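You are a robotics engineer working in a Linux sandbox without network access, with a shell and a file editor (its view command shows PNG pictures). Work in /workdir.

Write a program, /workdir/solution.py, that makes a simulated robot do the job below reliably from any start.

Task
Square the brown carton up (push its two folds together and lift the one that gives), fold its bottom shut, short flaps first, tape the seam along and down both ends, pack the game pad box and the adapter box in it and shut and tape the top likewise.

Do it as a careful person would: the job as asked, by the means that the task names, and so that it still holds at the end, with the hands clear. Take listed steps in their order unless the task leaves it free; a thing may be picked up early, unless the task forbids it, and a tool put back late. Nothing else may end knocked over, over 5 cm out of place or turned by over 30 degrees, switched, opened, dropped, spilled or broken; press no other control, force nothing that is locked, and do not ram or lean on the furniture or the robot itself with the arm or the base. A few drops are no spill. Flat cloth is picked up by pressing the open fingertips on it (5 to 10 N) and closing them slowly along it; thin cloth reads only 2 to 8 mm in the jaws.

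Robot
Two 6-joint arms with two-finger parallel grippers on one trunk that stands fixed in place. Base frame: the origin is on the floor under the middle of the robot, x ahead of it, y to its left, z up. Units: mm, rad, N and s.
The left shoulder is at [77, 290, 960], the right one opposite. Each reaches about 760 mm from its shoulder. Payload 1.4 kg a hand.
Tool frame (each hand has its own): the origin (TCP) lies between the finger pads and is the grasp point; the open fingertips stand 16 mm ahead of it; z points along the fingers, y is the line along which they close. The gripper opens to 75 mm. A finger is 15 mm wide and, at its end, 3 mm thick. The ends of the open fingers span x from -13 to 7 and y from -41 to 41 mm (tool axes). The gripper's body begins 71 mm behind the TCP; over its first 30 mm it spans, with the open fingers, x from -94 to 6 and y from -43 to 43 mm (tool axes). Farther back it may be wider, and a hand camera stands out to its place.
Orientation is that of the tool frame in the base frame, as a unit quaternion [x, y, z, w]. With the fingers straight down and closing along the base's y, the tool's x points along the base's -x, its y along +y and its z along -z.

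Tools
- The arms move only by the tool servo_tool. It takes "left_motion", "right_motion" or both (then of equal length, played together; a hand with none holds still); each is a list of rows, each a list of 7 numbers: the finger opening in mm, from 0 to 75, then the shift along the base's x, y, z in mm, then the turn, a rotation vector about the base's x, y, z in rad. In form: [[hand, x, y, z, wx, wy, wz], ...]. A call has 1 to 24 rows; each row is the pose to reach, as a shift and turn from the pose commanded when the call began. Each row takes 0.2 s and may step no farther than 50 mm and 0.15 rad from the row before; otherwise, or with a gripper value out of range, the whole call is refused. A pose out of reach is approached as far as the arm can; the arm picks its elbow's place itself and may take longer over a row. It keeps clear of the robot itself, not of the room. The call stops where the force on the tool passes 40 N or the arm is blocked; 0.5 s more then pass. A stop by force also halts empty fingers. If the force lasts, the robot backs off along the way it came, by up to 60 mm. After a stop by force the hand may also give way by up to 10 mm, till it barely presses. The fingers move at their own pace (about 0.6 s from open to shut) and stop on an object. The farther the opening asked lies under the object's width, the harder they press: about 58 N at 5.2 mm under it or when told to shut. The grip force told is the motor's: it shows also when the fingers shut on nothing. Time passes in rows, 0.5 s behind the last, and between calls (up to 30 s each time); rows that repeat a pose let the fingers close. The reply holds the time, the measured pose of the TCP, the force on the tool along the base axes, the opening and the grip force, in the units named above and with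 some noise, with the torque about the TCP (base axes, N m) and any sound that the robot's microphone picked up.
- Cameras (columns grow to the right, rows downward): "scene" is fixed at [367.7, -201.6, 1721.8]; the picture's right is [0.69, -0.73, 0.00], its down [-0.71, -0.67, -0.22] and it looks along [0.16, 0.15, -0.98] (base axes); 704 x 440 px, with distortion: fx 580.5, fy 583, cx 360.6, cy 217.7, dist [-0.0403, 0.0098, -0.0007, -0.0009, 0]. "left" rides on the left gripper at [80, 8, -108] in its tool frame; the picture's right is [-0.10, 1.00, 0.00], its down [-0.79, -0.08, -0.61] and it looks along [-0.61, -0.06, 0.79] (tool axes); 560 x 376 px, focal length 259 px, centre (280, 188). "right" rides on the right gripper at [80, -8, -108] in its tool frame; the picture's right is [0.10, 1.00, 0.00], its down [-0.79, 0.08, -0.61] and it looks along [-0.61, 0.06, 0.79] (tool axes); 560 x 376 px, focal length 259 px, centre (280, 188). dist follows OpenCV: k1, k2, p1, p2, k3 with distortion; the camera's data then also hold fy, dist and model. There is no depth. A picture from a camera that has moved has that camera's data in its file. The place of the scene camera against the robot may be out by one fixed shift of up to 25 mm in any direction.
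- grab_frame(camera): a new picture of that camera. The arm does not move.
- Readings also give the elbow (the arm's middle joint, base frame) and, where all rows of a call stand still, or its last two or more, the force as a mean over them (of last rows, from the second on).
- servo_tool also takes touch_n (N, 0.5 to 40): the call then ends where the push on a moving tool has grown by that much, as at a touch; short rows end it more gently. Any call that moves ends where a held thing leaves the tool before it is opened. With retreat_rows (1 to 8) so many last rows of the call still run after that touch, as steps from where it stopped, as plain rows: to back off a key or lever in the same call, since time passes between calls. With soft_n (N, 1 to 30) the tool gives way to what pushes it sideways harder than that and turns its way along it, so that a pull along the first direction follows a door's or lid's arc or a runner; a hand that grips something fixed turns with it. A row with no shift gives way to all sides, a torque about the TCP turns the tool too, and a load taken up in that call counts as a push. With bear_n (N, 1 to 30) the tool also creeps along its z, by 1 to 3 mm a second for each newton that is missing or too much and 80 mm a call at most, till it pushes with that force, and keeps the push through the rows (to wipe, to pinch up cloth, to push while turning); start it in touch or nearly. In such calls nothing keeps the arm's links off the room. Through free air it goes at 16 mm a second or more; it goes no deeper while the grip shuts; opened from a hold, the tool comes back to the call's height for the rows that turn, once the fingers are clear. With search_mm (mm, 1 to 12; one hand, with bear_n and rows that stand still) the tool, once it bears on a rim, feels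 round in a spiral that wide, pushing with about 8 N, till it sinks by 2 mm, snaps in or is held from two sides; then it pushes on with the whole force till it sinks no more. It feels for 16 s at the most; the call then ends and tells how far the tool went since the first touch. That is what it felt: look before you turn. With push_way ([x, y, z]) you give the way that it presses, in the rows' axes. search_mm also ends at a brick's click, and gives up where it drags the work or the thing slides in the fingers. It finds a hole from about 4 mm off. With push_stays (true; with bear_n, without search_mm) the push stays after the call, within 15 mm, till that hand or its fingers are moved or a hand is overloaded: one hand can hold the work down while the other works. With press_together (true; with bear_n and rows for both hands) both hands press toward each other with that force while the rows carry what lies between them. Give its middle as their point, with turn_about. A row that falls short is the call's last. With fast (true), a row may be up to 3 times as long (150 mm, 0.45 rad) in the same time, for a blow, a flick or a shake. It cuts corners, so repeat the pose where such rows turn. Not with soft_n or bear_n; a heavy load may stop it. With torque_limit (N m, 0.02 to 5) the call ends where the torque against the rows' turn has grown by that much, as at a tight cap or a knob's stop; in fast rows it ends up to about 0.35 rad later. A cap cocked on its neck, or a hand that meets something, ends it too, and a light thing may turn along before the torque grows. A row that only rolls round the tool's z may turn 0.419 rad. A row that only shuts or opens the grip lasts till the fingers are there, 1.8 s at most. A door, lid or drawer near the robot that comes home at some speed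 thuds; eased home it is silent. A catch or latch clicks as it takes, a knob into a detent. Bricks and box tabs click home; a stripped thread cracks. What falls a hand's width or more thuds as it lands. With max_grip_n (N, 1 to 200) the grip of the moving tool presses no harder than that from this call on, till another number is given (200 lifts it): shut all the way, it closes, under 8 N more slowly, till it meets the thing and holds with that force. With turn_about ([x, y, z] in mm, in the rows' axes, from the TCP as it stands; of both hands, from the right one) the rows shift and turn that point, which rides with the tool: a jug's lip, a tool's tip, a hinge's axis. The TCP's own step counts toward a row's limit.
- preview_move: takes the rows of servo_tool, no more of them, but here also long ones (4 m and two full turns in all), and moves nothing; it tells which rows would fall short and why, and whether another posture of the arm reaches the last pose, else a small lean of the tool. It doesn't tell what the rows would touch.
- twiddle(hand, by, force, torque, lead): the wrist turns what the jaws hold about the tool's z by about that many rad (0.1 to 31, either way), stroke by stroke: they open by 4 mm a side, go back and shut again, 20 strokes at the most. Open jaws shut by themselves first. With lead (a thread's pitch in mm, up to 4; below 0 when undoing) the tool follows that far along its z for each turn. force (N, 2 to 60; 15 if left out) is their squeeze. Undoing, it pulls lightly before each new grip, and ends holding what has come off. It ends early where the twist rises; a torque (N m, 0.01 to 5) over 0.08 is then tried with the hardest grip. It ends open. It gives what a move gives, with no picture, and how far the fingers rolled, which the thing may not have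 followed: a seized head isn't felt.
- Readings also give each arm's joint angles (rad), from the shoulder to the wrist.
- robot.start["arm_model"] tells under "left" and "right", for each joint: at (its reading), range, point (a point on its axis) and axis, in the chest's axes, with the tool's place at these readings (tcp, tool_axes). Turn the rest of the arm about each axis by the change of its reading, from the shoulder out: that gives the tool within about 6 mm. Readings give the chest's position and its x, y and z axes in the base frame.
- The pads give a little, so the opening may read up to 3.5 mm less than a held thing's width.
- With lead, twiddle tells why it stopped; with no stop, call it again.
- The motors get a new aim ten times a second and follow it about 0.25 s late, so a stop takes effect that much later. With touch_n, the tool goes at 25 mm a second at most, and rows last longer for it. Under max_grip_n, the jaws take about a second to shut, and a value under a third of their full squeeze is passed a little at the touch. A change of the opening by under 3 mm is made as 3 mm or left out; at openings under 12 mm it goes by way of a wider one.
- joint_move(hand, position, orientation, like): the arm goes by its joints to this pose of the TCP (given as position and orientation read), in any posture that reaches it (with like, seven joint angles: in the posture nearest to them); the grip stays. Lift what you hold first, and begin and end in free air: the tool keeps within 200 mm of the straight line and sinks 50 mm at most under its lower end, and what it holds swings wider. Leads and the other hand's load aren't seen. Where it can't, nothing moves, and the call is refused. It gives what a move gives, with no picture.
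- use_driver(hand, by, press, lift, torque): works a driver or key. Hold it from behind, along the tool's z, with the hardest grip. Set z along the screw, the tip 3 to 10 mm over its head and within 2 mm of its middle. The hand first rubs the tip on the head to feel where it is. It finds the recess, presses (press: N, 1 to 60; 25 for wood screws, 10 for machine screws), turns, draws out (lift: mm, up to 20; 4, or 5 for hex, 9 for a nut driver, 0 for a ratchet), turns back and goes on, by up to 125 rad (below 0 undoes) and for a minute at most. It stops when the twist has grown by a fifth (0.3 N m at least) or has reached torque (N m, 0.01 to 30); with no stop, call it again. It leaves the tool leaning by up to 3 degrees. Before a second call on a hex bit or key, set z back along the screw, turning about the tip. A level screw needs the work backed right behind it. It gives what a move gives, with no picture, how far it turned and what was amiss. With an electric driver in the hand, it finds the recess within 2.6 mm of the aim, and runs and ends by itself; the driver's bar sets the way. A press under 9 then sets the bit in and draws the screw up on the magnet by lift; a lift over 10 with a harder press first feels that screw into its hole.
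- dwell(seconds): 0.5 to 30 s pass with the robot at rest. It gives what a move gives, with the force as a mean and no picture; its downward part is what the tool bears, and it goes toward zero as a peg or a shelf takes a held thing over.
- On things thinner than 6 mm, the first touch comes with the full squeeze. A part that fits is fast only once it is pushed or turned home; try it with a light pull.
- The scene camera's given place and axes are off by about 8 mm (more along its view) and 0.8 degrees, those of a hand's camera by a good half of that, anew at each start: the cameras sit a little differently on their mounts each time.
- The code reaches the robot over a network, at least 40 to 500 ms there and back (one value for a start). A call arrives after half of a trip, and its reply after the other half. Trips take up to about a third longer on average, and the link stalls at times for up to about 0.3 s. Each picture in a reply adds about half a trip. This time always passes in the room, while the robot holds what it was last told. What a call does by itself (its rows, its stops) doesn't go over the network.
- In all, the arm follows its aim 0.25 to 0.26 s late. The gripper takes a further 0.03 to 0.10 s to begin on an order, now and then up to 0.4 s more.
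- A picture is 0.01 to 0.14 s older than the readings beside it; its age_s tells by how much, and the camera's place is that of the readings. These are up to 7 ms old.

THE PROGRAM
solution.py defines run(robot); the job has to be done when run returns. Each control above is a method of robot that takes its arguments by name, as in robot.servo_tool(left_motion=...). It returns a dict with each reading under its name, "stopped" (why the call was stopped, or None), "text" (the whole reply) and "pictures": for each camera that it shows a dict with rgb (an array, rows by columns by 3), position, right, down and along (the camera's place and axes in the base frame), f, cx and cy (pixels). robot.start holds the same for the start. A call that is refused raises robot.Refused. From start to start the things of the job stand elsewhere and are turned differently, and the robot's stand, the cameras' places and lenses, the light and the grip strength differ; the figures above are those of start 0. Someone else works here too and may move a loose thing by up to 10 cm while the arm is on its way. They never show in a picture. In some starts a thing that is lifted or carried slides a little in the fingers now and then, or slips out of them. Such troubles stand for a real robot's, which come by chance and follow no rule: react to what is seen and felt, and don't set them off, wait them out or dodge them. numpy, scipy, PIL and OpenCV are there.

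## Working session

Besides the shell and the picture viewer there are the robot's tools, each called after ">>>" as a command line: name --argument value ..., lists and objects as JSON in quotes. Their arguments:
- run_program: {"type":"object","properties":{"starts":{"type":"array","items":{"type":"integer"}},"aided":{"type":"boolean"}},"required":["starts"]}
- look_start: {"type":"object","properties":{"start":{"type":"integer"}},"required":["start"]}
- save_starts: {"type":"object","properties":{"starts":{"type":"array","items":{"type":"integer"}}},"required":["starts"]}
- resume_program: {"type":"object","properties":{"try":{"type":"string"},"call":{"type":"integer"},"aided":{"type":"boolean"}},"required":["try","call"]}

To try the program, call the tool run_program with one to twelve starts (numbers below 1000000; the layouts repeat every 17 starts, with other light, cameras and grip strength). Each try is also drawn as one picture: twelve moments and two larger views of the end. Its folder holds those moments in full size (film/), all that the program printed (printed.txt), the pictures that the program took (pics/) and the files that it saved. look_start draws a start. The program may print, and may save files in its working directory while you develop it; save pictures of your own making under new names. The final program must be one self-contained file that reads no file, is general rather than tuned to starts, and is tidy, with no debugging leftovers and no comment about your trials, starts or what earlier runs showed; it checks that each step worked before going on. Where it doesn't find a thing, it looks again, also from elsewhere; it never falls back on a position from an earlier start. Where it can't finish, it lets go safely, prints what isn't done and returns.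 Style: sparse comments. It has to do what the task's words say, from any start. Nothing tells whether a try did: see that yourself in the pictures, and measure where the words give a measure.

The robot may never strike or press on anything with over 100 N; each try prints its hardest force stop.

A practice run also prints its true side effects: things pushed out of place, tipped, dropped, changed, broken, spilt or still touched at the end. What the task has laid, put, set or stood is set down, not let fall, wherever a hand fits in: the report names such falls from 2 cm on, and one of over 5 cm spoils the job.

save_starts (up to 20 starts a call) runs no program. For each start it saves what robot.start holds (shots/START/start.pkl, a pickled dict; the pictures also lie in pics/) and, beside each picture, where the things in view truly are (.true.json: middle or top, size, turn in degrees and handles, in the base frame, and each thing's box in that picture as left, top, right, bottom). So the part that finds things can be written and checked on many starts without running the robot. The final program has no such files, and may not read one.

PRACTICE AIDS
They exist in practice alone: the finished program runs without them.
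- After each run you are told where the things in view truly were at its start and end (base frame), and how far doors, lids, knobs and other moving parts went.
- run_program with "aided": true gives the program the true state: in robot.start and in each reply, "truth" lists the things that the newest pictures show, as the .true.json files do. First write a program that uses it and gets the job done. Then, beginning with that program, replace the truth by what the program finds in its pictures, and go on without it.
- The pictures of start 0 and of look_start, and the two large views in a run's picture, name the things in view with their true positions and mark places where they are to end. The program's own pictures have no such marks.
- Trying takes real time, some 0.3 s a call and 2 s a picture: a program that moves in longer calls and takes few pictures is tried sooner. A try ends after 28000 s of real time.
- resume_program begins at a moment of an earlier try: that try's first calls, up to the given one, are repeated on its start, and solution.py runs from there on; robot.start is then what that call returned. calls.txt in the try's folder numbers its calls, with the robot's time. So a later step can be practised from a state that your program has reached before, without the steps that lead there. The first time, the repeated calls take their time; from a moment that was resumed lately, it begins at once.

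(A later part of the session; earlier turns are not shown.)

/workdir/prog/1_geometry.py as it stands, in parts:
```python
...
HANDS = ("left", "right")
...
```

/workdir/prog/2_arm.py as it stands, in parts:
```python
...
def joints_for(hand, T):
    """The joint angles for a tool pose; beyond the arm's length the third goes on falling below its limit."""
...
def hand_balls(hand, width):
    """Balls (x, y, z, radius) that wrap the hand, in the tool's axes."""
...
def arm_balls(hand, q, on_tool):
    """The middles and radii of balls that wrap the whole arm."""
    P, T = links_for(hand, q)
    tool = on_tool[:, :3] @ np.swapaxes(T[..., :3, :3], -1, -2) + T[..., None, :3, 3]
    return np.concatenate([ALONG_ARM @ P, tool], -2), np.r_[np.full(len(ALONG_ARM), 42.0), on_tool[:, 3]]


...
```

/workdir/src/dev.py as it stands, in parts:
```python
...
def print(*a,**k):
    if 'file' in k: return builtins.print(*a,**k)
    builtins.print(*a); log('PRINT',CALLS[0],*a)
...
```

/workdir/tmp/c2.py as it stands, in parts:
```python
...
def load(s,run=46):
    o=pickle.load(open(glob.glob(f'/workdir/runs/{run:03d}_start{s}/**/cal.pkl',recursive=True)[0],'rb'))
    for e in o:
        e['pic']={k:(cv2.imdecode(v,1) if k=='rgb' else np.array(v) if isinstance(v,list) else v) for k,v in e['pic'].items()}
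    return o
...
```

```bash
cd /workdir; cat prog/8_tape.py prog/9_pack.py
```

```text
# ---------------------------------------------------------------- taping

TAPING_GRIP = Gun("", ()).hold(-58, 73, -1)


def right_gun(job):
    """Raises the gun that lies upside down past the upright, and lets it down on its head in a loose grip."""
    arms, gun = job.arms, job.gun
    grip = gun.hold(-118, 50, -1)

    def lowered(place, angle):
        G = placed(*place) @ pose(153 * X, spin(Y, angle)) @ pose((-153, 0, 58), spin(X, 180))
        return pose(at(G, grip[:3, 3]), spin(G[:3, 1], 2.3 * (angle - 50)) @ (G @ grip)[:3, :3])

    def way(*place):
        return {"right": [shifted(lowered(place, 50), 30 * Z), *(lowered(place, angle) for angle in range(50, -1, -10))]}

    place = vec(*job.easiest(product(range(450, 541, 30), (-520, -490, -460), (-30, -10, 10)), way, gun,
                             cost=lambda *p: (math.dist(p, (480, -490, 10)) + job.crowding(gun, p)) / 1000))
    above, down, *arc = way(*place)["right"]
    job.approach(gun, lambda: {"right": shifted(gun.T @ grip, 75 * Z)}, {"right": 55}, ("scene", "right"))
    job.lift("right", gun, grip, 110)
    job.travel(right=above)
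    arms.go(step=8, rest=2, right=down)
    log('  flip', arms.right.tip - at(down, TIP), arms.right.width)
    job.right.carry()
    gun.place = place
    gun.fell(*place[:2])
    arms.fingers(right=0, options={"max_grip_n": 12})
    arms.go(step=8, turn=0.07, rest=2, right=arc)
    log('  flipped', arms.right.tip - at(arc[-1], TIP), arms.right.width)
    arms.fingers(right=55, options={"max_grip_n": 200})
    arms.go(right=shifted(arc[-1], 75 * Z))


def move_gun(job, goal, within):
    """Moves the gun across the table, in as many goes as the wrist needs, and onto its proper side."""
    gun, plan = job.gun, []

    def reached(share):
        end = gun_rest(job) - (0, 0, 18) if gun.upside_down else goal
        return gun.place + share * np.r_[(end - gun.place)[:2], wrap(end[2] - gun.place[2])]

    def above():
        job.fetch(gun)
        grips, whole = gun.grips(), reached(1) - gun.place

        def way(share, k):
            return {"right": [shifted(placed(*gun.place + t * share * whole) @ grips[k], z * Z)
                              for t, z in ((0, 75), (0, 0), (0.5, 20), (1, 0), (1, 75))]}

        share, k = job.easiest(product((1, 0.7, 0.45, 0.25), range(len(grips))), way, gun,
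                               cost=lambda share, k: 0.3 * (1 - share) + k / 200)
        plan[:] = reached(share), grips[k]
        return {"right": way(share, k)["right"][0]}

    for _ in range(9):
        job.find(gun, "right")
        if gun.moved(reached(1)) > within:
            job.approach(gun, above, {"right": 55}, ("scene", "right"))
            place, grip = plan
            job.lift("right", gun, grip, 20)
            job.arms.go(right=shifted(placed(*place) @ grip, 20 * Z), step=12, turn=0.07)
            job.lay("right", place)
        elif gun.upside_down:
            right_gun(job)
        else:
            return
    raise Failed("the tape gun does not get to its place")


def gun_rest(job):
    """A free place where the gun can be taken with the camera toward its head, as taping needs."""
    def cost(x, y, yaw):
        return (math.dist((x, y, 2 * yaw), (435, -505, 110)) + job.crowding(job.gun, (x, y, yaw), job.carton)) / 1000

    return vec(*job.easiest(product(range(390, 481, 15), (-535, -520, -505, -490), (50, 55, 60, 65)),
                            lambda *place: {"right": [shifted(placed(*place) @ TAPING_GRIP, z * Z) for z in (0, 130)]},
                            job.gun, job.carton, cost=cost))


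def ready_gun(job):
    move_gun(job, gun_rest(job), 20)


def take_gun(job):
    gun = job.gun

    def above():
        if job.right.margin(*(shifted(gun.T @ TAPING_GRIP, z * Z) for z in (0, 130))) < 0.02:
            ready_gun(job)
        return {"right": shifted(gun.T @ TAPING_GRIP, 75 * Z)}

    job.approach(gun, above, {"right": 55}, ("scene", "right"))
    job.lift("right", gun, TAPING_GRIP, 130)


def pinning(C, force=0.0, z=0.0, back=0.0, brace=0.0):
    """The left hand's shut fingers on the seam, out of the gun's way, or drawn back from there."""
    T = tip_at(at(C, (10, -45, 15 + z)) + back * Y, pointing(-92 + back / 10, 40))
    force = min(force, 125 / max(gap(T, loaded("left", T, (-Z, TIP)))[0], 1))
    return loaded("left", T, (brace * C[:3, 1] - force * Z, TIP))


def rolling(C, grip, y, z, lean, push=(0, 0)):
    """The hand with the gun's roller at y along the seam and z over the top, pushing along these two."""
    u, v = -cos(lean) * Z - sin(lean) * C[:3, 1], sin(lean) * Z - cos(lean) * C[:3, 1]
    R = np.c_[u, v, np.cross(u, v)]
    T = pose(at(C, (0, y, z + 1.5)) - R @ Gun.ROLLER, R) @ grip
    return loaded("right", T, (C[:3, :3] @ vec(0, *push), at(inv(grip), Gun.ROLLER)))


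def drooped(grip, angle):
    return pose(grip[:3, 3], spin(Y, -angle) @ grip[:3, :3])


def sight_roller(job):
    """Measures with the left hand's camera how far the gun has turned in the fingers, and how far beside and above
    its reckoned place the roller is apart from that."""
    carton, view, hand = job.carton, job.look("left"), job.right.now
    roller = disc(*Gun.ROLLER[:2], 12.3, 5, 53, 6)

    def model(p):
        T, G = nudged(view.T, p[:6]), hand @ inv(drooped(job.gun.grip, p[6]))
        return [(view, T, carton.blocks(), [CARD], [TABLE, GREY]),
                (view, T, at(G, roller) + carton.T[:3, :3] @ (p[7], 0, p[8]), [TAPE], [GREY, CARD])]

    spread = np.r_[4, 4, 4, np.radians([2, 2, 2]), 5, 5, 8]
    fits = [fit(model, np.r_[np.zeros(6), turn, 0, up], spread, (24, 14, 7, 3, 2)) for turn, up in ((2, 6), (2, 16), (9, 8), (-5, 8))]
    p, _, matches = max(fits, key=lambda f: f[2].sum())
    log('@sight', p[6:], matches)
    require(matches[0] > 55 and matches[1] > 22, "the tape gun's roller is not to be seen")
    return p[6:]


class Taping:
    """One strip up the right end, along the seam and down the left end. `felt` is where the gun finds the carton."""

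    def __init__(self, job):
        self.job, self.arms, self.gun, self.felt = job, job.arms, job.gun, np.zeros(3)

    def roller(self, *where):
        return rolling(self.job.carton.mouth @ pose(self.felt), self.gun.grip, *where)

    def roll(self, *way, step=4, **more):
        self.arms.go(right=[self.roller(*where) for where in way], step=step, **more)
        log('@%d,%d' % way[-1][:2], self.place(), self.arms.right.exerted(at(inv(self.gun.grip), Gun.ROLLER)) @ self.job.carton.mouth[:3, :3], len(self.arms.heard), 'SNAP' * self.arms.heard.count('snap'))

    def place(self):
        G = inv(self.job.carton.mouth) @ self.arms.right.now @ inv(self.gun.grip)
        return at(G, Gun.ROLLER) - self.felt - 1.5 * Z

    def line_up(self):
        self.job.approach(self.job.carton, lambda: {"right": self.roller(-190, 65, 20)}, {})
        droop = 0
        for _ in range(3):
            self.roll((-95, 40, 20), step=15, rest=1)
            turn, beside, above = sight_roller(self.job)
            droop += turn
            require(abs(droop - 3) < 10, "the tape gun has turned in the fingers")
            self.gun.grip, self.felt = drooped(self.gun.grip, turn), vec(4 - beside, 0, 5 - above)
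            self.arms.right.carry(self.gun)
            if abs(turn) < 1.5:
                break

    def up_right_end(self):
        self.roll((-152, 30, 15), (-143, -46, 15), step=15)
        self.arms.heard = []
        self.roll((-125, -46, 15, (6.5, 0)), step=6, rest=3)
        require(abs(self.place()[1] + 127.5) < 16, "the roller does not meet the carton's end")
        self.felt[1] = self.place()[1] + 127.5
        self.roll((-125, -22, 15, (6.5, 1)), (-125, -12, 17, (6, 0.5)), step=5)
        self.roll((-125, -6, 18, (2.5, 0.5)), (-124, 4, 19, (1, 0.5)), (-119, 16, 21, (0.5, 0.5)), rest=1)
        self.roll((-108, 18, 23, (0.5, 0)), (-104, 14, 24, (0, -2)), rest=1)
        require(self.place()[2] > 4, "the roller does not climb the edge")
        self.roll((-100, 16, 24, (0, -8)), (-68, 16, 25, (0, -8)), step=5)
        require("rip" in self.arms.heard, "the tape does not stick")

    def along_seam(self):
        """The tape holds the flaps by now; the left hand makes way and then pins the carton behind the gun."""
        C = self.job.carton.mouth
        self.arms.go(left=[straddling(C), straddling(C, 15, y=110), straddling(C, 50, x=70, y=120)])
        self.job.travel({"left": 0}, left=pinning(C, 0, 50, 170))
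        self.roll((-20, 16, 36, (0, -8)), (95, 16, 38, (0, -8)), step=8)
        self.arms.go(left=[pinning(C, 0, 30, 70), pinning(C, 0, 10)])
        self.arms.go(left=pinning(C, 16), step=8, rest=2)

    def down_left_end(self):
        carton, lag = self.job.carton, np.clip(89 - self.place()[1], 0, 15)
        for lead in (lag, lag + 10, lag + 20):
            self.roll((113 + lead, 15, 44, (0, -7)), (120 + lead, 11, 52, (0, -4)), (123 + lead, 2, 57, (-1, -2)),
                      (124, -10, 60, (-1.5, -1)))
            if self.place()[2] < 0:
                break
        require(self.place()[2] < 0, "the roller does not get over the edge")
        end = -51 if carton.stance == ON_LEGS else -45
        self.roll((124, -11, 60, (-6, -1)), step=5, left=pinning(carton.mouth, 16, brace=1.5))
        self.roll((124, end, 60, (-6, -1)), step=3)
        self.arms.heard = []
        for lean in (48, 40, 34, 26):
            self.roll((124, end, lean, (-4.5, -1)), step=15, turn=0.04)
            if "snap" in self.arms.heard:
                break

    def leave(self):
        """Lifts the roller and the left hand off the carton, wherever they are."""
        C, (_, y, z) = self.job.carton.mouth, self.place()
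        if self.arms.right.width < 12:
            return
        if z < 0:
            y, z = math.copysign(160, y), z + 10
            self.roll((y, z, 30 if y > 0 else 15), step=6)
        if self.arms.miss(left=pinning(C)) < 45:
            self.arms.go(left=[pinning(C), pinning(C, 0, 30, 70), pinning(C, 0, 50, 170)])
        self.roll((y, 55, 25), (min(y, 60), 70, 20), step=15)


def tape_seam(job):
    take_gun(job)
    taping = Taping(job)
    taping.line_up()
    try:
        taping.up_right_end()
        job.carton.taped = True
        taping.along_seam()
        taping.down_left_end()
    finally:
        taping.leave()
    job.set_aside("right", gun_rest(job))
    job.travel(left=PARK["left"])


ACROSS = np.r_[-64:-39:6, -10:11:5, 40:65:6]
SEAM = [(y, 5) for y in range(-100, 101, 20)]


def tape_shows(view, C, rows):
    """For each row (y, z) across the strip's way: is it in plain sight, and is its middle of the tape's colour?"""
    points = at(C, [[(x, y, z) for x in ACROSS] for y, z in rows])
    tint = sample(view.tint, view.project(points), smooth=True)
    orange = np.median((tint[..., 0] - tint[..., 1]).reshape(len(rows), 3, -1), -1)
    seen = np.isin(view.kinds(points), (CARD, TAPE)).mean(1) > 0.9
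    log('   tape', view.camera, rows[0], np.where(seen, 100 * (orange[:, 1] - orange[:, ::2].max(1)), -99).astype(int))
    return np.array([seen, seen & (orange[:, 1] - orange[:, ::2].max(1) > 0.14)])


def bare_part(job):
    """The part of the strip's way that has no tape, if any; where the tape does not show, the hands look, too."""
    job.find(job.carton, "left")
    C = job.carton.mouth
    parts = [("seam", "right", SEAM, Z, unit(Z - 0.6 * C[:3, 0]))]
    for h in HANDS:
        out = SIDE[h] * C[:3, 1]
        parts.append((h + " end", h, [(113 * SIDE[h], z) for z in (-18, -24, -30, -36)], out, unit(out + 0.5 * Z)))
    for name, hand, rows, normal, best in parts:
        target = at(C, (0, *np.mean(rows, 0)))
        known = tape_shows(job.look("scene"), C, rows) if rows is SEAM else np.zeros((2, len(rows)), bool)
        if known[1].mean() < 0.85:
            places = [T for _, T in job.viewpoints(hand, target, 160, 300, 200, normal, 66, 0.7)]
            places.sort(key=lambda T: -unit(at(T, CAMERA[hand]) - target) @ best)
            log('   places', name, len(places))
            for T in places[::len(places) // 6 + 1][:3]:
                job.travel(**{hand: T})
                known |= tape_shows(job.look(hand), C, rows)
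                if known[1].mean() > 0.7:
                    break
            job.travel(**{hand: PARK[hand]})
        if (known[0] & ~known[1]).mean() > 0.2:
            return name
    return None


def face_seam(job):
    grip = job.gun.grip = drooped(TAPING_GRIP, 3)

    def ways(C):
        far = LongFlap(C, "left", -50, (30, 40))
        return {"left": [pinning(C, 0, 10), far.touch(0, 20, 30)],
                "right": [rolling(C, grip, 125, -25, 60, (-6, -1)), rolling(C, grip, -140, -46, 15)]}

    job.right.carry(job.gun)
    place = work_place(job, 422, 60, 122, ways)
    job.right.carry()
    carry(job, place)


def seal(job):
    """Folds the long flaps and tapes them; what an earlier attempt has done is built on."""
    carton = job.carton
    ready_gun(job)
    job.find(carton, "left")
    if carton.shape[NEAR] < 15:
        face_seam(job)
        fold_far_flap(job)
    bare = bare_part(job) if carton.taped else "seam"
    if bare is None:
        return
    if bare != "seam":
        hold_shut(job)
    else:
        carton.shape[[NEAR, FAR]] = np.minimum(carton.shape[[NEAR, FAR]], 52)
        fold_near_flap(job)
    tape_seam(job)
    bare = bare_part(job)
    require(bare is None, f"tape is missing on the {bare}")


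# ---------------------------------------------------------------- turning over and packing

DIAGONAL = math.degrees(math.atan2(83, 113))


def on_edge(hand, B, pitch, off=0.0, force=0.0):
    """Open fingertips on both sides of an upright edge of the carton, whose walls have their middle at B."""
    s = SIDE[hand]
    corner, out = vec(83 * s, 113 * s, -21), unit((s, s, 0))
    d = spin(Z, 16 * s) @ -out
    y = np.cross(Z, d)
    y *= np.sign(y @ vec(s, -s, 0))
    T = B @ tip_at(corner - 34 * y * (1, -1, 0) + off * out, pointing(math.degrees(math.atan2(d[1], d[0])), pitch))
    return loaded(hand, T, (-force * B[:3, :3] @ unit(corner * (1, 1, 0)) + Z * force / 12, TIP))


def packing_place(job):
    return work_place(job, 380, -5 - DIAGONAL, 80)


def turn_over(job):
    """Holds the carton between two opposite edges and rolls it over about the line through them."""
    arms, carton = job.arms, job.carton
    goal = packing_place(job)

    def holding(x, y, z, heading, roll, left, right, off=0.0, force=0.0):
        B = pose((x, y, z), spin(Z, heading) @ spin(Y, roll) @ spin(Z, DIAGONAL)) @ pose(21 * Z)
        return {"left": on_edge("left", B, left, off, force), "right": on_edge("right", B, right, off, force)}

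    def move(steps, **options):
        poses = [holding(*step) for step in steps]
        arms.go(**{h: [pair[h] for pair in poses] for h in HANDS}, **options)

    def standing(up=0.0):
        return vec(*carton.place[:2], TABLE_Z + carton.height - 68 + up, carton.place[2] - DIAGONAL, 0, 35, 38)

    job.find(carton, *HANDS)
    if carton.stance == UPRIGHT:
        return
    job.approach(carton, lambda: holding(*standing(60), 60), {h: 68 for h in HANDS})
    start = standing()
    move([(*start, 35), (*start, 6)], step=10, rest=1)
    job.confirm(carton, "scene")
    move([(*start, 0, 1), (*start, 0, 6)], step=2, rest=2)
    stops = [start] + [vec(*goal[:2], *stop) for stop in (
        (900, 10, 0, 30, 32), (925, 10, 30, 22, 20), (932, 10, 60, 0, 0), (930, 5, 90, -20, -22), (915, 0, 120, -25, -25),
        (890, -4, 150, -30, -30), (835, -5, 180, -42, -42), (792, -5, 180, -48, -48))]
    stops[1][:2] = (start[:2] + goal[:2]) / 2
    upright = {"stance": UPRIGHT, "place": goal, "shape": vec(carton.shape[0], 0, 0, 0, 0), "taped": False}
    for a, b in zip(stops, stops[1:]):
        carton.maybe = [upright, {}] if a[4] < 100 else [upright]
        move([(*(a + t * (b - a)), 0, 6) for t in np.linspace(0, 1, 7)[1:]], step=10, turn=0.07, rest=1)
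        log('  roll', b[4], *(np.r_[at(inv(holding(*b)[h]), arms[h].tip) - TIP, np.linalg.norm(arms[h].exerted())] for h in HANDS))
        require(b is stops[-1] or arms.miss(**holding(*b)) < 26, "the carton has slipped from between the hands")
    end = stops[-1]
    move([(*end, 0, 1), (*end, 10), (*(end + vec(0, 0, 50, 0, 0, 0, 0)), 45)], step=5)
    vars(carton).update(upright)
    job.travel(**PARK)
    job.find(carton, *HANDS)


def over_mouth(carton):
    return carton.mouth @ pose((0, 0, 128), spin(Y, -20) @ aim(-Z, -Y))


def lies_inside(job, box):
    """Looks into the carton for the box's colour."""
    job.travel(left=over_mouth(job.carton))
    floor = np.stack(np.meshgrid(np.arange(-75, 76, 5), np.arange(-105, 106, 5), -55), -1)[:, :, 0]
    share = max((job.look(camera).kinds(at(job.carton.mouth, floor)) == box.colour).mean() for camera in ("left", "scene"))
    log('  inside', box.name, share)
    return share > 0.015


def put_in(job, box, lane):
    """Sets a box down in this lane of the carton, toward its left end."""
    arms, carton, plan = job.arms, job.carton, []

    def inside(x, y, z, lean):
        """The hand with the box's underside z over the carton's floor."""
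        R = spin(Y, -lean) @ spin(Z, math.copysign(90, -box.grip[0, 0])) @ box.grip[:3, :3]
        return carton.mouth @ pose((x, y, 3 - carton.height + box.size[2] + z), R)

    def above():
        job.fetch(box)
        plan[:] = job.easiest(enumerate(box.grips()), lambda k, grip: {"left": [shifted(box.T @ grip, z * Z) for z in (0, 70)]},
                              box, width=75, cost=lambda k, grip: k / 60)
        return {"left": shifted(box.T @ plan[1], 70 * Z)}

    job.find(box, "left")
    job.approach(box, above, {"left": 75}, ("scene", "left"))
    job.lift("left", box, plan[1], 70)
    raised = (leaned("left", shifted(arms.left.aim, 135 * Z), lean) for lean in range(10, 60, 5))
    arms.go(left=next(T for T in raised if arms.left.margin(T) > 0.05), step=25)
    lean = 8 if lane > 0 else 2
    job.approach(carton, lambda: {"left": inside(-30, 0, 205, 22)}, {})
    try:
        arms.go(step=10, rest=1, left=[inside(0, 0, 195, 20), inside(0, -8, 112, 10), inside(0.8 * lane, -10, 62, lean + 1),
                                       inside(lane, 4, 38, lean)])
        arms.go(left=inside(lane, 4, -3, lean), step=5, rest=2)
        log('  down', at(inv(inside(lane, 4, 0, lean)), arms.left.tip) - TIP, arms.left.width)
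        require(arms.miss(left=inside(lane, 4, 0, lean)) < 15, f"the {box.name} does not get down to the carton's floor")
        arms.fingers(left=box.width + 12, options={"max_grip_n": 200})
        arms.left.carry()
    finally:
        arms.go(step=12, left=[inside(lane, 4, 45, lean), inside(lane / 2, 0, 75, lean + 2), inside(0, 0, 112, 10),
                               inside(0, 0, 200 if arms.left.held else 178, 20)])


def pack(job, box, lane):
    carry(job, packing_place(job), 26)
    if box.on_table and not (box.maybe and lies_inside(job, box)):
        put_in(job, box, lane)
    box.on_table = not lies_inside(job, box)
    if box.on_table:
        box.fell(*job.carton.place[:2])
    job.travel(left=PARK["left"])
    require(not box.on_table, f"the {box.name} is not in the carton")


def pack_game_pad(job):
    pack(job, job.boxes[0], 42)


def pack_adapter(job):
    pack(job, job.boxes[1], -28)


def put_gun_back(job):
    gun = job.gun
    if gun.home is not None:
        inward = np.r_[unit((SHOULDER["right"] - gun.home)[:2]), 0]
        short = next((d for d in range(0, 200, 15) if job.reaches(gun, gun.home + d * inward)), 0)
        move_gun(job, gun.home + short * inward, 20)
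        if gun.moved(gun.home) > 40:
            job.haul(gun, gun.home)
    job.travel(**PARK)
```

```bash
cd /workdir; cat D; echo; cat F; echo; ./D 63 109 | cut -c1-330; ls runs | tail -12
```

```text
#!/bin/bash
# D RUN [START]: drops, where the thing landed, and what followed
cd /workdir; ./p <<EE
import re
for d in sorted(glob.glob('runs/%03d_*$2'%$1)):
    L=open(d+'/log.txt').read().splitlines(); S=[pickle.load(open(f,'rb')) for f in sorted(glob.glob(d+'/shot*.pkl'))]
    st=S[-1]['state']; print('##',d[14:],'edge',st['job']['edge'],[l for l in L if l.startswith('== ')][-1]); step=''; last=''
    for l in L:
        if l.startswith('== '): step=l.split()[1]
        if l.startswith('INJECT') or ('left the tool' in l and 'TEXT' in l):
            c=int(l.split()[1]); name={'pad':'game pad box','adapter':'adapter box'}.get(step,'red tape gun')
            t=next((t for s in S if s['call']>c for t in s['truth'] or [] if t['name']==name),None)
            print('  ',step,'DROP' if l[0]=='I' else 'SLIP',c,re.sub(r"[' ]",'',l[l.find('['):l.find(']')+1])[:60] if l[0]=='I' else '',re.sub(r'\.\d*','',l[l.rfind('['):]) if l[0]=='I' else '','->',t and ([int(x) for x in t['centre']],int(t['yaw']),t.get('tilt')))
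        elif l.startswith('FAILED'):
            m=' < '.join(re.findall(r'(\w+):',l)[:6])
            if 'drop' not in last and 'left the tool' not in last and last!=prev: print('      ',l.split()[2],last[:60],'|',m)
        elif l.startswith('PRINT'): prev=last; last=l.split(': ',1)[-1]
        elif l.strip().startswith(('haul','flip')): print('      ',re.sub(r' +',' ',l.strip())[:130])
EE

#!/bin/bash
# F RUN [START]: where each start ended, with the lines before a failure
for d in /workdir/runs/$(printf %03d $1)_*${2}; do echo "## $(basename $d) $(grep '^== ' $d/log.txt | tail -1)"; grep -B${B:-4} -A9 FAILED $d/log.txt | grep -v -E "^    [~^ ]+$|^  File|^$|try: return _play|^    raise " | sed 's/[~^]\{4,\}//g' | cut -c1-${W:-190}; done

## 109 edge 300.0 == seal2 call 427 t 819
       233 the move was stopped (out of reach). | play < go < h < 1 < roll < leave
       263 the tape gun is not to be found. | find < move_gun < ready_gun < seal
   pad DROP 326 [attempt,pack_game_pad,pack,put_in,go] [371 -84 913] -> ([401, -68, 767], -50, 0)
   adapter DROP 360 [attempt,pack_adapter,pack,put_in,go] [366 -81 896] -> ([394, -68, 812], -50, 0)
       394 a short flap does not fold. | push_short_flaps < h < fold_top_short_flaps
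   seal2 DROP 510 [seal,tape_seam,set_aside,travel,travel] [ 431  -92 1084] -> ([420, -89, 892], 142, 90)
       533 the move was stopped (stopped in row 21 (right hand): the fo | play < travel < h < travel < approach < haul
       561 the tape gun is not to be found. | find < move_gun < ready_gun < seal
062_start66
062_start67
063_start100
063_start101
063_start102
063_start103
063_start104
063_start105
063_start106
063_start107
063_start108
063_start109
```

```bash
cd /workdir; cat prog/6_square.py prog/7_flaps.py
```

```text
# ---------------------------------------------------------------- squaring up

LEFT_FOLD, RIGHT_FOLD = 111.0, -273.4


def leaning(F, y, z, lean, back=0.0):
    """Shut fingers on the middle line of the lying carton's walls, with the hand leaning to the left and back."""
    return F @ tip_at(vec(0, y, z), spin(Y, -back) @ aim((0, -sin(lean), -cos(lean)), -X))


def dragged(start, goal, share):
    """The flat carton's pose on its way from one place to another, turning about its middle."""
    middle = pose((0, -80, 0))
    return blend(placed(*start) @ middle, placed(*goal) @ middle, share) @ inv(middle)


def flat_place(job):
    """The place where the flat carton leaves the hands room at both folds, or None if it lies well enough."""
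    now, blocks = job.carton.place, job.blocks(job.carton)[1:]
    rim = np.array([(x, y, 6) for x in np.linspace(-131, 131, 11) for y in np.linspace(-273, 113, 16)
                    if abs(x) > 130 or abs(y + 80) > 190])
    hands = [(leaning(np.eye(4), LEFT_FOLD + 16, 0, 28), "left"), (leaning(np.eye(4), RIGHT_FOLD - 15, 0, 8), "right")]
    balls = np.vstack([np.c_[at(T, hand_balls(h, 0)[:, :3]), hand_balls(h, 0)[:, 3]] for T, h in hands])
    least = min(distances(at(job.carton.T, rim), blocks).min() - 1, 6)
    best_x = max(435, job.edge + 115)

    def cost(place):
        T = placed(*place)
        tight = np.maximum(0, [12 - distances(at(T, rim), blocks).min(),
                               4 - (distances(at(T, balls[:, :3]), blocks) - balls[:, 3]).min(),
                               job.edge + 25 - at(T, [(-51, 113, 0), (-51, -273, 0)])[:, 0].min(),
                               place[2] - (place[0] - 420) / 4])
        way = min(distances(at(dragged(now, place, t), rim), blocks).min() for t in (0.1, 0.3, 0.5, 0.75))
        return 8 * tight.sum() + 4 * max(least - way, 0) + np.linalg.norm((place - (best_x, -80, -2)) * (0.8, 0.3, 2))

    best = min((vec(*p) for p in product(best_x + np.arange(-40, 31, 10), range(-150, 11, 10), range(-14, 11, 4))), key=cost)
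    log('flat place', now, cost(now), best, cost(best))
    return best if cost(now) > cost(best) + 22 else None


def drag(job, goal):
    """Drags the flat carton under two fingertips."""
    arms, carton, holds = job.arms, job.carton, {}

    def on(h, share, z, x, y, roll, lean):
        R = leaned(h, tip_at(at(carton.T, (x, y, 0)), pointing(roll, 90)), lean)[:3, :3]
        return tip_at(at(dragged(carton.place, goal, share), (x, y, z)), R)

    def pressing(h, share, z, press, pull=0.0):
        T, ahead = (on(h, t, z, *holds[h]) for t in (share, share + 0.01))
        way = (ahead - T)[:3, 3]
        return loaded(h, T, (pull * way / max(np.linalg.norm(way), 0.2) - press * Z, TIP))

    def above():
        for h, ys in (("left", (65, 30, -5)), ("right", (-225, -190))):
            spots = [(x, y) for x in (0, -35, 35, -85, 85) for y in ys
                     if min(at(T, (x, y, 0))[0] for T in (carton.T, placed(*goal))) > job.edge + 25]
            holds[h] = job.easiest(
                [(*spot, roll, lean) for spot in spots or [(85, ys[0])] for roll in (0, -45, 45, -90, 90) for lean in (0, 7, 14)],
                lambda *hold: {h: [on(h, t, z, *hold) for t in (0, 1) for z in (6, 70)]}, carton, width=0,
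                cost=lambda x, y, roll, lean: (abs(x) + abs(y - ys[0]) + abs(roll) / 4 + 2 * lean) / 2000)
        return {h: on(h, 0, 70, *holds[h]) for h in HANDS}

    job.approach(carton, above, {h: 0 for h in HANDS})
    arms.go(step=10, rest=1, **{h: [pressing(h, 0, *p) for p in ((20, 0), (8, 4), (6, 8))] for h in HANDS})
    arms.go(step=7, turn=0.04, rest=2, **{h: [pressing(h, t, 6, 8, 2) for t in np.linspace(0, 1, 5)] for h in HANDS})
    arms.go(step=10, **{h: [pressing(h, 1, *p) for p in ((6, 4), (20, 0), (70, 0))] for h in HANDS})
    carton.place = goal


def lay_straight(job):
    for _ in range(4):
        job.find(job.carton, *HANDS)
        goal = flat_place(job) if job.carton.shape[0] < 8 else None
        if goal is None:
            return
        drag(job, goal)


def bend_open(job):
    """Pushes the two folds together, lifts the right one, and bends the walls so far that they spring back square."""
    arms, carton = job.arms, job.carton
    first = carton.shape[0] if carton.shape[0] > 6 else 0
    touch = {"left": vec(0, LEFT_FOLD, 0), "right": vec(0, RIGHT_FOLD, 0)}

    def across(angle):
        return unit((0, 220 + 160 * cos(angle), -160 * sin(angle)))

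    def slid(angle):
        return np.interp(angle, (max(55, first), max(100, first + 15)), (0, np.clip(-170 - carton.place[1], -150, 0)))

    def left(angle, force=0.0, off=(0, 0, 0)):
        _, y, z = touch["left"] + off + vec(0, slid(angle), np.interp(angle, (30, 50), (1, 14)))
        y += np.interp(angle, (30, 50, 90, 115), (0, -6, 4, 12))
        T = leaning(carton.T, y, z, np.interp(angle, (50, 115), (28, 55)))
        return loaded("left", T, (carton.T[:3, :3] @ vec(0, -force * across(angle)[1], -force * (angle < 35) / 5), TIP))

    def right(angle, force=0.0, off=(0, 0, 0)):
        r, c, s = np.interp(angle, (30, 90), (163, 152)), cos(angle), sin(angle)
        lift = r * s - 5 * max(c, 0) * (angle > 0) + np.interp(angle, (90, 170), (0, 6))
        _, y, z = touch["right"] + off + vec(0, slid(angle) + 163 - r * c - 3 * s, lift)
        push = force * across(angle) if angle <= 115 else vec(0, 1.5, -force)
        T = leaning(carton.T, y, z, np.interp(angle, (40, 115), (8, 38)), np.interp(angle, (40, 100), (0, 14)))
        return loaded("right", T, (carton.T[:3, :3] @ push, TIP))

    def apart(z, y=16.0):
        return {"left": left(first, 0, (0, y + first / 9, z)), "right": right(first, 0, (0, -y, z))}

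    def tips():
        return {h: at(inv(carton.T), arms[h].tip) for h in HANDS}

    job.approach(carton, lambda: apart(90 if first < 45 else 50), {h: 0 for h in HANDS})
    arms.go(**apart(15))
    job.confirm(carton, "scene")
    carton.maybe = [{"shape": vec(angle, 0, 0, 0, 0), "doubt": vec(doubt, 0.1, 0.1, 0.1, 0.1)}
                    for angle, doubt in ((90, 15), (55, 15), (25, 15), (2, 2))]
    if not first:
        arms.go(step=5, rest=2, **apart(-14))
        touch = {h: touch[h] + np.clip(tip - touch[h], -5, 5) * Z for h, tip in tips().items()}
        arms.go(step=5, rest=1, left=left(0, 0, (0, 16, -4)), right=right(0, 0, (0, -15, 0)))
        arms.go(step=3, rest=2, left=left(0, 0, (0, -6, -4)), right=right(0, 0, (0, 8, 0)))
        touch = {h: touch[h] + np.clip(tip - touch[h], -5, 5) * Y for h, tip in tips().items()}
        log('folds', *touch.values())
    else:
        arms.go(step=5, **apart(0, 6))
    for stage in (((2, 6), (2, 10), (8, 22), (15, 18)), ((22, 12), (30, 7), (45, 5.5), (55, 4)),
                  ((65, 4), (75, 4), (90, 4), (100, 4), (115, 4))):
        stage = [step for step in stage if step[0] > first]
        if stage:
            arms.go(left=[left(*step) for step in stage], right=[right(*step) for step in stage], step=10, rest=2)
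            log('  arc', stage[-1], *tips().values())
            between_folds = gap(left(stage[-1][0]), right(stage[-1][0]))[0]
            require(abs(gap(arms.left.now, arms.right.now)[0] - between_folds) < 60, "the fold does not lift")
    arms.go(right=right(116, 8), step=10, rest=2)
    held = tips()["left"][1] - 12 - LEFT_FOLD
    arms.go(left=[shifted(arms.left.now, carton.T[:3, :3] @ vec(0, 25, 40)), leaning(carton.T, held + 230, 170, 45)])
    arms.go(right=[right(125, 7), right(135, 6), right(150, 5)], step=10)
    log('  over', *tips().values())
    arms.wait(10)
    arms.go(right=[right(*step) for step in ((135, 1), (120, 1), (105, 0), (100, 0))]
            + [right(100, 0, (0, -55, 0)), right(100, 0, (0, -100, 60))], step=10)
    carton.place, carton.shape[0] = np.r_[at(carton.T, (0, held, 0))[:2], carton.place[2]], 90


def square_up(job):
    lay_straight(job)
    if job.carton.shape[0] < 82:
        bend_open(job)
        job.travel(left=PARK["left"])
        job.find(job.carton, "left")
    require(abs(job.carton.shape[0] - 90) < 8, "the walls do not stand square")


# ---------------------------------------------------------------- moving the carton by a flap

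def pinching(crease, heading, pitch, side, twist, out=56):
    """Fingers on both faces of a flap; they point along the heading and down by the pitch, at its crease."""
    z = vec(cos(heading) * cos(pitch), sin(heading) * cos(pitch), -sin(pitch))
    return pose(crease - out * z, aim(z, side * vec(-sin(heading), cos(heading), 0)) @ spin(Y, twist))


def work_place(job, x, yaw, inset, ways=None):
    """The place near this x where the standing carton has room to turn, stays `inset` behind the table's edge, and
    lets the hands go these ways."""
    ring = np.array([(140 * cos(a), 140 * sin(a), TABLE_Z + 20) for a in range(0, 360, 12)])
    blocks = job.blocks(job.carton)[1:]

    @cache
    def cost(*p):
        return (math.dist(p, (x, -80)) + 4 * max(job.edge + inset - p[0], 0)
                + 3 * max(15 - distances(ring + (*p, 0), blocks).min(), 0)) / 1000

    places = list(product(range(370, 480, 5), range(-150, -40, 5)))
    if ways is None:
        return vec(*min(places, key=lambda p: cost(*p)), yaw)
    return vec(*job.easiest(places, lambda *p: ways(placed(*p, yaw, TABLE_Z + job.carton.height)), job.carton,
                            cost=cost), yaw)


def stand_up(job):
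    """Takes the lying tube by its upper near flap and tips it onto its far end."""
    arms, carton, plan = job.arms, job.carton, []

    def way(x, y, heading, twist):
        top = vec(0, -80 * cos(carton.shape[0]), 1.5 + 80 * sin(carton.shape[0]))
        start = np.r_[at(carton.T, top)[:2], carton.place[2]]

        def tipped(angle, lift, pitch=None):
            *middle, yaw = start + min(angle / 70, 1) * (vec(x, y, heading) - start)
            C = placed(*middle, yaw, TABLE_Z + 131 * sin(angle) + 83 * cos(angle) + lift) @ pose(R=spin(Y, angle))
            return pinching(at(C, top - 51 * X), yaw, pitch or angle + 3, -1, twist, 54)

        steps = [(0, 0, 10), *((angle, 20) for angle in range(10, 71, 10)), (84, 12), (84, -2)]
        poses = [tipped(*step) for step in steps]
        away = shifted(leaned("right", poses[-1], 22), 62 * Z + spin(Z, heading) @ (8 * X))
        return {"right": [shifted(backed(poses[0], 48), 100 * Z), backed(poses[0], 48), *poses, away]}

    def before():
        plan[:] = job.easiest(product(max(job.edge + 130, 405) + vec(0, 20), (-200, -170, -140), (38, 45, 52), (10, 15, 20, 25)),
                              way, carton, cost=lambda x, y, heading, twist: (heading + abs(twist - 15) - y / 10) / 2000)
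        return {"right": way(*plan)["right"][0]}

    job.find(carton, "left")
    if carton.stance == ON_LEGS:
        return
    job.approach(carton, before, {"right": 60}, ("scene", "right"))
    poses = way(*plan)["right"]
    pinch(job, poses[1:3])
    carton.maybe = [{"stance": ON_LEGS, "place": vec(*plan[:3]), "doubt": vec(4, 3, 3, 5, 3)},
                    {"stance": LYING, "place": carton.place}]
    arms.go(right=[loaded("right", T, (Z, 60 * Z)) for T in poses[3:-2]], step=12, turn=0.07)
    arms.go(right=poses[-2], step=5, rest=2)
    arms.fingers(right=45)
    arms.go(right=poses[-1], step=10)
    carton.stance, carton.place = ON_LEGS, vec(*plan[:3])
    job.find(carton, "left")
    require(carton.stance == ON_LEGS, "the carton does not stand")


def pinch(job, way):
    job.arms.go(right=way, step=10, rest=1)
    log('  pinch', job.arms.miss(right=way[-1]))
    require(job.arms.miss(right=way[-1]) < 16, "the fingers do not get over the flap")
    job.arms.fingers(right=0, options={"max_grip_n": 200})
    require(1.2 < job.right.width < 8, "the flap is not between the fingers")


def over_flap(T):
    """The way up from a pinch on a standing flap."""
    return [T, shifted(leaned("right", T, 6), 28 * Z), shifted(leaned("right", T, 15), 58 * Z)]


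def carry(job, goal, within=14):
    """Moves the standing carton to this place by its near long flap, in as many goes as the wrist needs."""
    arms, carton, plan = job.arms, job.carton, []
    lift = 6 if carton.stance == ON_LEGS else 2

    def held(share, side, twist, z=0.0):
        x, y, yaw = carton.place + share * (goal - carton.place)
        crease = at(placed(x, y, yaw, TABLE_Z + carton.height + 4 + z), (-81.5, 80 * cos(carton.shape[0]), 0))
        return pinching(crease, yaw, 87, side, twist)

    def way(share, side, twist):
        return {"right": [*over_flap(held(0, side, twist))[::-1],
                          *(held(t * share, side, twist, lift) for t in (0, 0.33, 0.67, 1)),
                          *over_flap(held(share, side, twist))]}

    def above():
        plan[:] = job.easiest(product((1, 0.8, 0.6, 0.45, 0.3), (-1, 1), range(-25, 26, 5)), way, carton,
                              cost=lambda share, side, twist: 0.3 * (1 - share) + abs(twist) / 3000)
        return {"right": way(*plan)["right"][0]}

    for _ in range(5):
        job.find(carton, "left")
        if np.linalg.norm((carton.place - goal) * (1, 0.6, 2.5)) < within:
            return
        job.approach(carton, above, {"right": 45})
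        poses = way(*plan)["right"]
        log('carry', carton.place, goal, plan)
        pinch(job, poses[1:3])
        arms.go(right=poses[3:-2], step=7, turn=0.06, rest=2)
        arms.fingers(right=36)
        arms.go(right=poses[-2:], step=12)
        carton.place = carton.place + plan[0] * (goal - carton.place)
    raise Failed("the carton does not get to its place")


# ---------------------------------------------------------------- folding the flaps

def on_short_flap(C, hand, angle, off=0.0, force=0.0, x=0.0):
    out = Y * SIDE[hand]
    along, normal = Z * cos(angle) - out * sin(angle), out * cos(angle) + Z * sin(angle)
    R = pointing(-90 * SIDE[hand], np.interp(angle, (0, 90, 135), (42, 50, 62)))
    T = C @ tip_at(x * X + 110 * out + 55 * along + (6 + off) * normal, R)
    return loaded(hand, T, (-force * C[:3, :3] @ normal, TIP))


def push_short_flaps(job, grip, left_x, left_end):
    """Pushes both short flaps in at once, so far that they spring back level, and leaves the hands on them."""
    arms, carton, x = job.arms, job.carton, {"left": left_x, "right": 0}
    carry(job, work_place(job, 400, -7, 100))
    job.approach(carton, lambda: {h: on_short_flap(carton.mouth, h, 0, 40, 0, x[h]) for h in HANDS}, grip)
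    C, end = carton.mouth, {"left": left_end, "right": 152}
    arms.go(rest=1, **{h: on_short_flap(C, h, 0, 12, 0, x[h]) for h in HANDS})
    job.confirm(carton, "scene")
    steps = [(3, 1), (10, 1), *((angle, 3) for angle in range(20, 141, 10)), (152, 4)]
    arms.go(step=6, **{h: [on_short_flap(C, h, min(angle, end[h]), 0, force, x[h]) for angle, force in steps] for h in HANDS})
    log('short', *(at(inv(C), arms[h].tip) for h in HANDS))
    require(arms.miss(**{h: on_short_flap(C, h, end[h], 0, 0, x[h]) for h in HANDS}) < 15, "a short flap does not fold")
    arms.wait(9)
    carton.shape[[RIGHT, LEFT]] = 86
    return C


def off_short_flap(C, hand):
    return [on_short_flap(C, hand, angle) for angle in (130, 110, 90, 70)] + [on_short_flap(C, hand, 60, 50)]


def fold_bottom_short_flaps(job):
    C = push_short_flaps(job, {h: 75 for h in HANDS}, 0, 152)
    job.arms.go(step=8, **{h: off_short_flap(C, h) for h in HANDS})
    job.travel(left=PARK["left"])
    job.find(job.carton, "left")


def fold_top_short_flaps(job):
    """The boxes keep the left flap from being bent far enough, so it is held down till the far long flap catches it."""
    arms, carton = job.arms, job.carton
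    if carton.shape[FAR] > 15:
        return
    C = push_short_flaps(job, {"left": 0, "right": 75}, -25, 105)
    holding = loaded("left", C @ tip_at(vec(-30, 66, 0), pointing(-90, 38)), (-4 * Z, TIP))
    arms.go(step=8, rest=1, left=holding, right=off_short_flap(C, "right"))
    arms.go(right=shifted(arms.right.aim, vec(0, -50, 70)))

    def tucking(angle, twist, out=56):
        return pinching(at(carton.mouth, (81.5, -62, 4)), carton.place[2], 90 - angle, -1, twist, out)

    twist, = job.easiest([(t,) for t in range(-35, -9, 5)], lambda t: {"right": [tucking(0, t, 112), tucking(0, t), tucking(54, t)]},
                         carton, cost=lambda t: abs(t + 20) / 1000)
    job.approach(carton, lambda: {"right": tucking(0, twist, 112)}, {"right": 40})
    pinch(job, [tucking(0, twist)])
    arms.go(step=5, turn=0.04, right=[loaded("right", tucking(angle, twist), (-3 * Z, np.zeros(3)), torque=-0.5 * C[:3, 1])
                                      for angle in (15, 30, 42, 54)])
    arms.wait(5)
    require(job.right.width > 1.2, "the long flap has slipped out")
    arms.go(right=tucking(31, twist), step=5, turn=0.05, rest=1)
    arms.fingers(right=30)
    arms.go(right=tucking(29, twist, 115), step=10)
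    arms.go(left=[backed(arms.left.aim, 20), shifted(backed(arms.left.aim, 60), 20 * Z)], step=10)
    carton.shape[FAR] = 29
    job.travel(left=PARK["left"])
    job.find(carton, "left")


class LongFlap:
    """The far flap with the left hand's shut fingers, or the near one with the right hand's open fingers, at
    `along` on the seam."""

    def __init__(self, C, hand, along, pitches):
        self.hand, self.out, self.pitches = hand, C[:3, 0] * SIDE[hand], pitches
        self.crease = at(C, (80 * SIDE[hand], along, 4))
        self.heading = math.degrees(math.atan2(C[1, 0], C[0, 0])) + (-140 if hand == "left" else 0)

    def normal(self, angle):
        return self.out * cos(angle) + Z * sin(angle)

    def touch(self, angle, radius, off=0.0, force=0.0, push=None):
        tip = self.crease + radius * self.normal(angle + 90) + (8 + off) * self.normal(angle)
        T = tip_at(tip, pointing(self.heading, np.interp(angle, (10, 70), self.pitches)))
        return loaded(self.hand, T, (-force * self.normal(angle if push is None else push), TIP))

    def read(self, arms):
        """The flap's angle and the fingertips' distance from its crease."""
        d = arms[self.hand].tip - self.crease
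        radius = math.sqrt(max((d @ self.out) ** 2 + d[2] ** 2 - 64, 1))
        return math.degrees(math.atan2(-d @ self.out, d[2]) + math.atan2(8, radius)), radius


def first_touch(angle):
    return min(angle, 45) if angle > 15 else -4


def fold(job, flap, back, height):
    """Folds a long flap down in small steps, while the other hand backs the carton at this height."""
    arms, side = job.arms, FAR if flap.hand == "left" else NEAR
    angle, force, radius = first_touch(job.carton.shape[side]), 4.2, 58
    home, backing = flap.crease, at(back.touch(0, height, -1), TIP)
    arms.go(step=8, **{flap.hand: [flap.touch(0, 58, 13), flap.touch(angle, 58, 5 if side == FAR else 8)],
                       back.hand: [back.touch(0, height, 10), back.touch(0, height, 1)]})
    for _ in range(18):
        push = max(angle, 0) + 3
        sideways = force * cos(push)
        arms.go(step=8, **{flap.hand: flap.touch(min(angle + 11, 88), 58 + np.clip((58 - radius) / 2, -8, 8), 0, force, push),
                           back.hand: back.touch(0, height, -1, max(sideways - 0.25 * force * sin(push), 0))})
        give = (arms[back.hand].tip - backing) @ back.out
        flap.crease = home - flap.out * (max(give, -4) + 0.9 * sideways)
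        angle, radius = flap.read(arms)
        force = np.clip(-arms[flap.hand].exerted() @ flap.normal(angle), 4.8, 9)
        log('   fold', flap.hand, angle, radius, force, give)
        require(abs(give) < 35 and 20 < radius < 90, "the carton gives way under a long flap")
        job.carton.shape[side] = max(job.carton.shape[side], angle / 2)
        if angle > 78:
            flap.crease = home - flap.out * max(give, -4)
            arms.go(step=8, rest=2, **{flap.hand: flap.touch(90, 56, 0, 9), back.hand: back.touch(0, height, 6)})
            return
    raise Failed("a long flap does not fold")


def straddling(C, z=0.0, force=0.0, x=0.0, y=75.0):
    """The left hand's open fingers on both long flaps."""
    return loaded("left", C @ tip_at(vec(x, y, 13 + z), pointing(-90, 52)), (-force * Z, TIP))


def long_flaps(C, along, right_pitches):
    return LongFlap(C, "left", along, (30, 40)), LongFlap(C, "right", along, right_pitches)


def fold_far_flap(job):
    """Bends the far long flap down and lets it spring back half way."""
    arms, carton = job.arms, job.carton

    def beside():
        far, near = long_flaps(carton.mouth, 0, (40, 40))
        return {"left": far.touch(0, 60, 30), "right": near.touch(0, 40, 35)}

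    job.approach(carton, beside, {"left": 0, "right": 75})
    far, near = long_flaps(carton.mouth, 0, (40, 40))
    fold(job, far, near, 24)
    arms.wait(6)
    arms.go(step=10, left=[far.touch(70, 58, 5), far.touch(45, 58, 20), far.touch(10, 40, 30)], right=near.touch(0, 40, 35))
    carton.shape[FAR] = 52


def fold_near_flap(job):
    """Folds the near long flap down and keeps it there till the left hand holds both."""
    arms, carton = job.arms, job.carton

    def beside():
        far, near = long_flaps(carton.mouth, -50, (76, 66))
        return {"left": far.touch(0, 10, 30), "right": near.touch(0, 70, 30)}

    job.approach(carton, beside, {"left": 0, "right": 75})
    far, near = long_flaps(carton.mouth, -50, (76, 66))
    fold(job, near, far, -6)
    carton.shape[NEAR] = 90
    arms.go(left=shifted(far.touch(0, 20, 25), 50 * Y))
    hold_shut(job)
    arms.go(step=10, right=[near.touch(90, 56), near.touch(90, 56, 50)])


def hold_shut(job):
    arms, carton = job.arms, job.carton
    job.approach(carton, lambda: {"left": straddling(carton.mouth, 75)}, {"left": 75})
    C = carton.mouth
    arms.go(step=7, rest=2, left=[straddling(C, *step) for step in ((45, 0, -3), (25, 3, -6), (5, 6, -6), (0, 10, -4), (0, 16, -2))])
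    log('straddle', at(inv(C), arms.left.tip))
    require(arms.miss(left=straddling(C)) < 25 and at(inv(C), arms.left.tip)[2] < 24, "the long flaps do not lie flat")
    carton.shape[[NEAR, FAR]] = 90
```

```bash
cd /workdir; grep -n -B14 -A12 "FAILED call 233" runs/063_start109/log.txt | cut -c1-260
```

```text
153-   TEXT 222 430.6 ['heard: rip, rip, rip, rip']
154-@95,16 [-8.1 84.9 18. ] [ 0.2  0.2 -9. ] 8 
155-   TEXT 226 444.2 ['heard: rip']
156-@124,-10 [ -4.4 119.  -10.4] [-0.3 -0.9 -0.6] 9 
157-   TEXT 228 446.8 ['heard: rip']
158-@124,-11 [ -7.1 118.5 -13.5] [-0.2 -5.6 -0.4] 10 
159-   TEXT 229 450.2 ['heard: rip, rip']
160-@124,-51 [ -5.1 120.  -49.6] [ 0.2 -6.6 -1.5] 12 
161-@124,-51 [ -6.7 119.3 -53.5] [-0.1 -4.4 -0.9] 0 
162-@124,-51 [ -5.4 119.3 -55.4] [-1.3 -3.5  0.3] 0 
163-   TEXT 232 454.7 ['heard: snap']
164-@124,-51 [ -4.2 121.2 -52.9] [-0.1 -4.4 -1.2] 1 SNAP
165-   TEXT 233 457.3 ['right hand out of reach, : row 10 (row 10: the arm would meet the other arm; short by 5.0 mm and 0.017 rad)']
166-PRINT 233 Trying to seal: the move was stopped (out of reach).
167:FAILED call 233 play:raise Failed(f"the move was stopped ({st < go:self.play({h: t + t[-1:] * rest for h, t < roll:self.arms.go(right=[self.roller(*where)  < leave:self.roll((y, z, 30 if y > 0 else 15), s < tape_seam:taping.leave() < seal:tape_seam(job)
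168-  #64 bB=90.4 fB=90.3 lB=92.5 lW=88 rB=92.2 rW=88 [404, -165, 871] y-30.0 t90
169-   TEXT 237 458.6 ['right hand out of reach, : row 1 (row 1: the arm would meet the other arm; short by 10.0 mm and 0.035 rad)']
170-   easiest (435, -505, 55) 0.0
171-   REACH 240 right -2.29
172-  withdrawn 241 True
173-   easiest (435, -505, 55) 0.0
174-  #67 fB=90.3 lB=92.1 lW=88 [467, -123, 871] y-20.0 t90
175-   locate tape gun ['scene'] [ 433.6 -505.4   55.1] shown 0.0 bare 1.0 unsure [12. 12.  6.] 0
176-   locate tape gun ['scene'] [ 557.6 -643.4   27.1] shown 0.0 bare 0.0 unsure [12. 12.  6.] 0
177-  #69 fB=90.3 lB=92.1 lW=88 [467, -123, 871] y-20.0 t90
178-   locate tape gun ['right', 'scene'] [ 435.7 -508.2   54.6] shown 0.11 bare 0.52 unsure [10.   7.8  5.8] 1
179-   locate tape gun ['right', 'scene'] [ 478.1 -575.5   66.7] shown 0.6 bare 0.0 unsure [2.4 2.6 1.8] 12
```

```bash
cd /workdir; cat tmp/clear.py | head -40; ./p <<'E'
from types import SimpleNamespace as NS
def clear(r):
    out=[]
    B={h:arm_balls(h,joints_for(h,r[h]['aim']),hand_balls(h,r[h]['w'])) for h in HANDS}
    d=np.linalg.norm(B['left'][0][:,None]-B['right'][0],axis=-1)-B['left'][1][:,None]-B['right'][1]
    i,j=np.unravel_index(d.argmin(),d.shape); return d.min(),i,j
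for d in sorted(glob.glob('runs/06[23]_*')):
    R=pickle.load(open(d+'/rec.pkl','rb'))
    c=[(clear(r),r['call']) for r in R if r['right']['w']>12 and r['right']['w']<30]
    c.sort(); print(d[5:],[(int(a[0]),int(a[1]),int(a[2]),k) for a,k in c[:4]])
E
```

```text
import numpy as np
def segd(p,q,r,s):
    t=np.linspace(0,1,13)[:,None]; A=p+(q-p)*t; d=s-r
    u=np.clip((A-r)@d/max(d@d,1e-9),0,1)[:,None]
    return np.linalg.norm(A-(r+d*u),axis=1).min()
def caps(S,h,T):
    q=S.joints_for(h,T)[0]; P,U=S.links_for(h,q); k=S.SIDE[h]; a=lambda *p:S.at(U,S.vec(*p))
    return dict(upper=(P[0],P[1],45),fore=(P[1],P[2],40),wrist=(P[2],P[3],40),body=(P[3],a(-44,0,-85),42),rail=(a(-44,-45,-85),a(-44,45,-85),25),fing=(a(-30,0,-70),a(-3,0,10),18),cam=(a(0,0,-120),a(80,8*k,-108),18))
def clearance(S,L,R,n=1):
    a,b=caps(S,'left',L),caps(S,'right',R)
    o=sorted((round(segd(u[0],u[1],v[0],v[1])-u[2]-v[2]),i,j) for i,u in a.items() for j,v in b.items())
    return o[:n]
062_start52 [(49, 8, 21, 241), (69, 9, 21, 234), (69, 7, 21, 236), (70, 9, 21, 240)]
062_start57 [(51, 8, 21, 231), (71, 9, 21, 224), (72, 9, 21, 230), (73, 7, 21, 226)]
062_start59 [(53, 8, 21, 224), (68, 10, 21, 223), (73, 9, 21, 216), (74, 9, 21, 431)]
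062_start60 [(55, 8, 21, 249), (75, 9, 21, 242), (75, 9, 21, 248), (76, 7, 21, 244)]
062_start62 [(58, 8, 21, 225), (75, 9, 21, 224), (77, 7, 21, 220), (79, 9, 21, 218)]
062_start65 [(44, 8, 21, 207), (60, 7, 21, 202), (61, 9, 21, 414), (62, 9, 21, 206)]
062_start66 [(53, 8, 21, 213), (72, 9, 21, 212), (72, 7, 21, 208), (75, 9, 21, 418)]
062_start67 [(60, 8, 21, 216), (77, 9, 21, 215), (80, 7, 21, 211), (82, 9, 21, 209)]
063_start100 [(67, 7, 21, 213), (68, 9, 21, 217), (75, 9, 21, 211), (77, 8, 21, 214)]
063_start101 [(313, 29, 0, 194), (313, 29, 0, 193), (532, 29, 0, 123), (533, 29, 0, 122)]
063_start102 [(250, 14, 9, 220), (304, 29, 0, 218), (304, 29, 0, 217), (531, 29, 0, 141)]
063_start103 [(53, 8, 21, 236), (55, 8, 21, 326), (73, 9, 21, 235), (73, 7, 21, 231)]
063_start104 [(67, 10, 21, 261), (73, 9, 21, 260), (74, 7, 21, 256), (76, 9, 21, 254)]
063_start105 [(62, 8, 21, 347), (80, 9, 21, 346), (81, 9, 21, 340), (83, 7, 21, 342)]
063_start106 [(56, 8, 21, 228), (68, 9, 21, 227), (74, 9, 21, 226), (75, 6, 21, 222)]
063_start107 [(53, 8, 21, 351), (67, 10, 21, 350), (73, 7, 21, 345), (74, 9, 21, 349)]
063_start108 [(51, 8, 21, 234), (64, 10, 21, 233), (70, 9, 21, 232), (71, 7, 21, 228)]
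063_start109 [(65, 10, 21, 232), (70, 9, 21, 231), (70, 7, 21, 227), (72, 9, 21, 507)]
```

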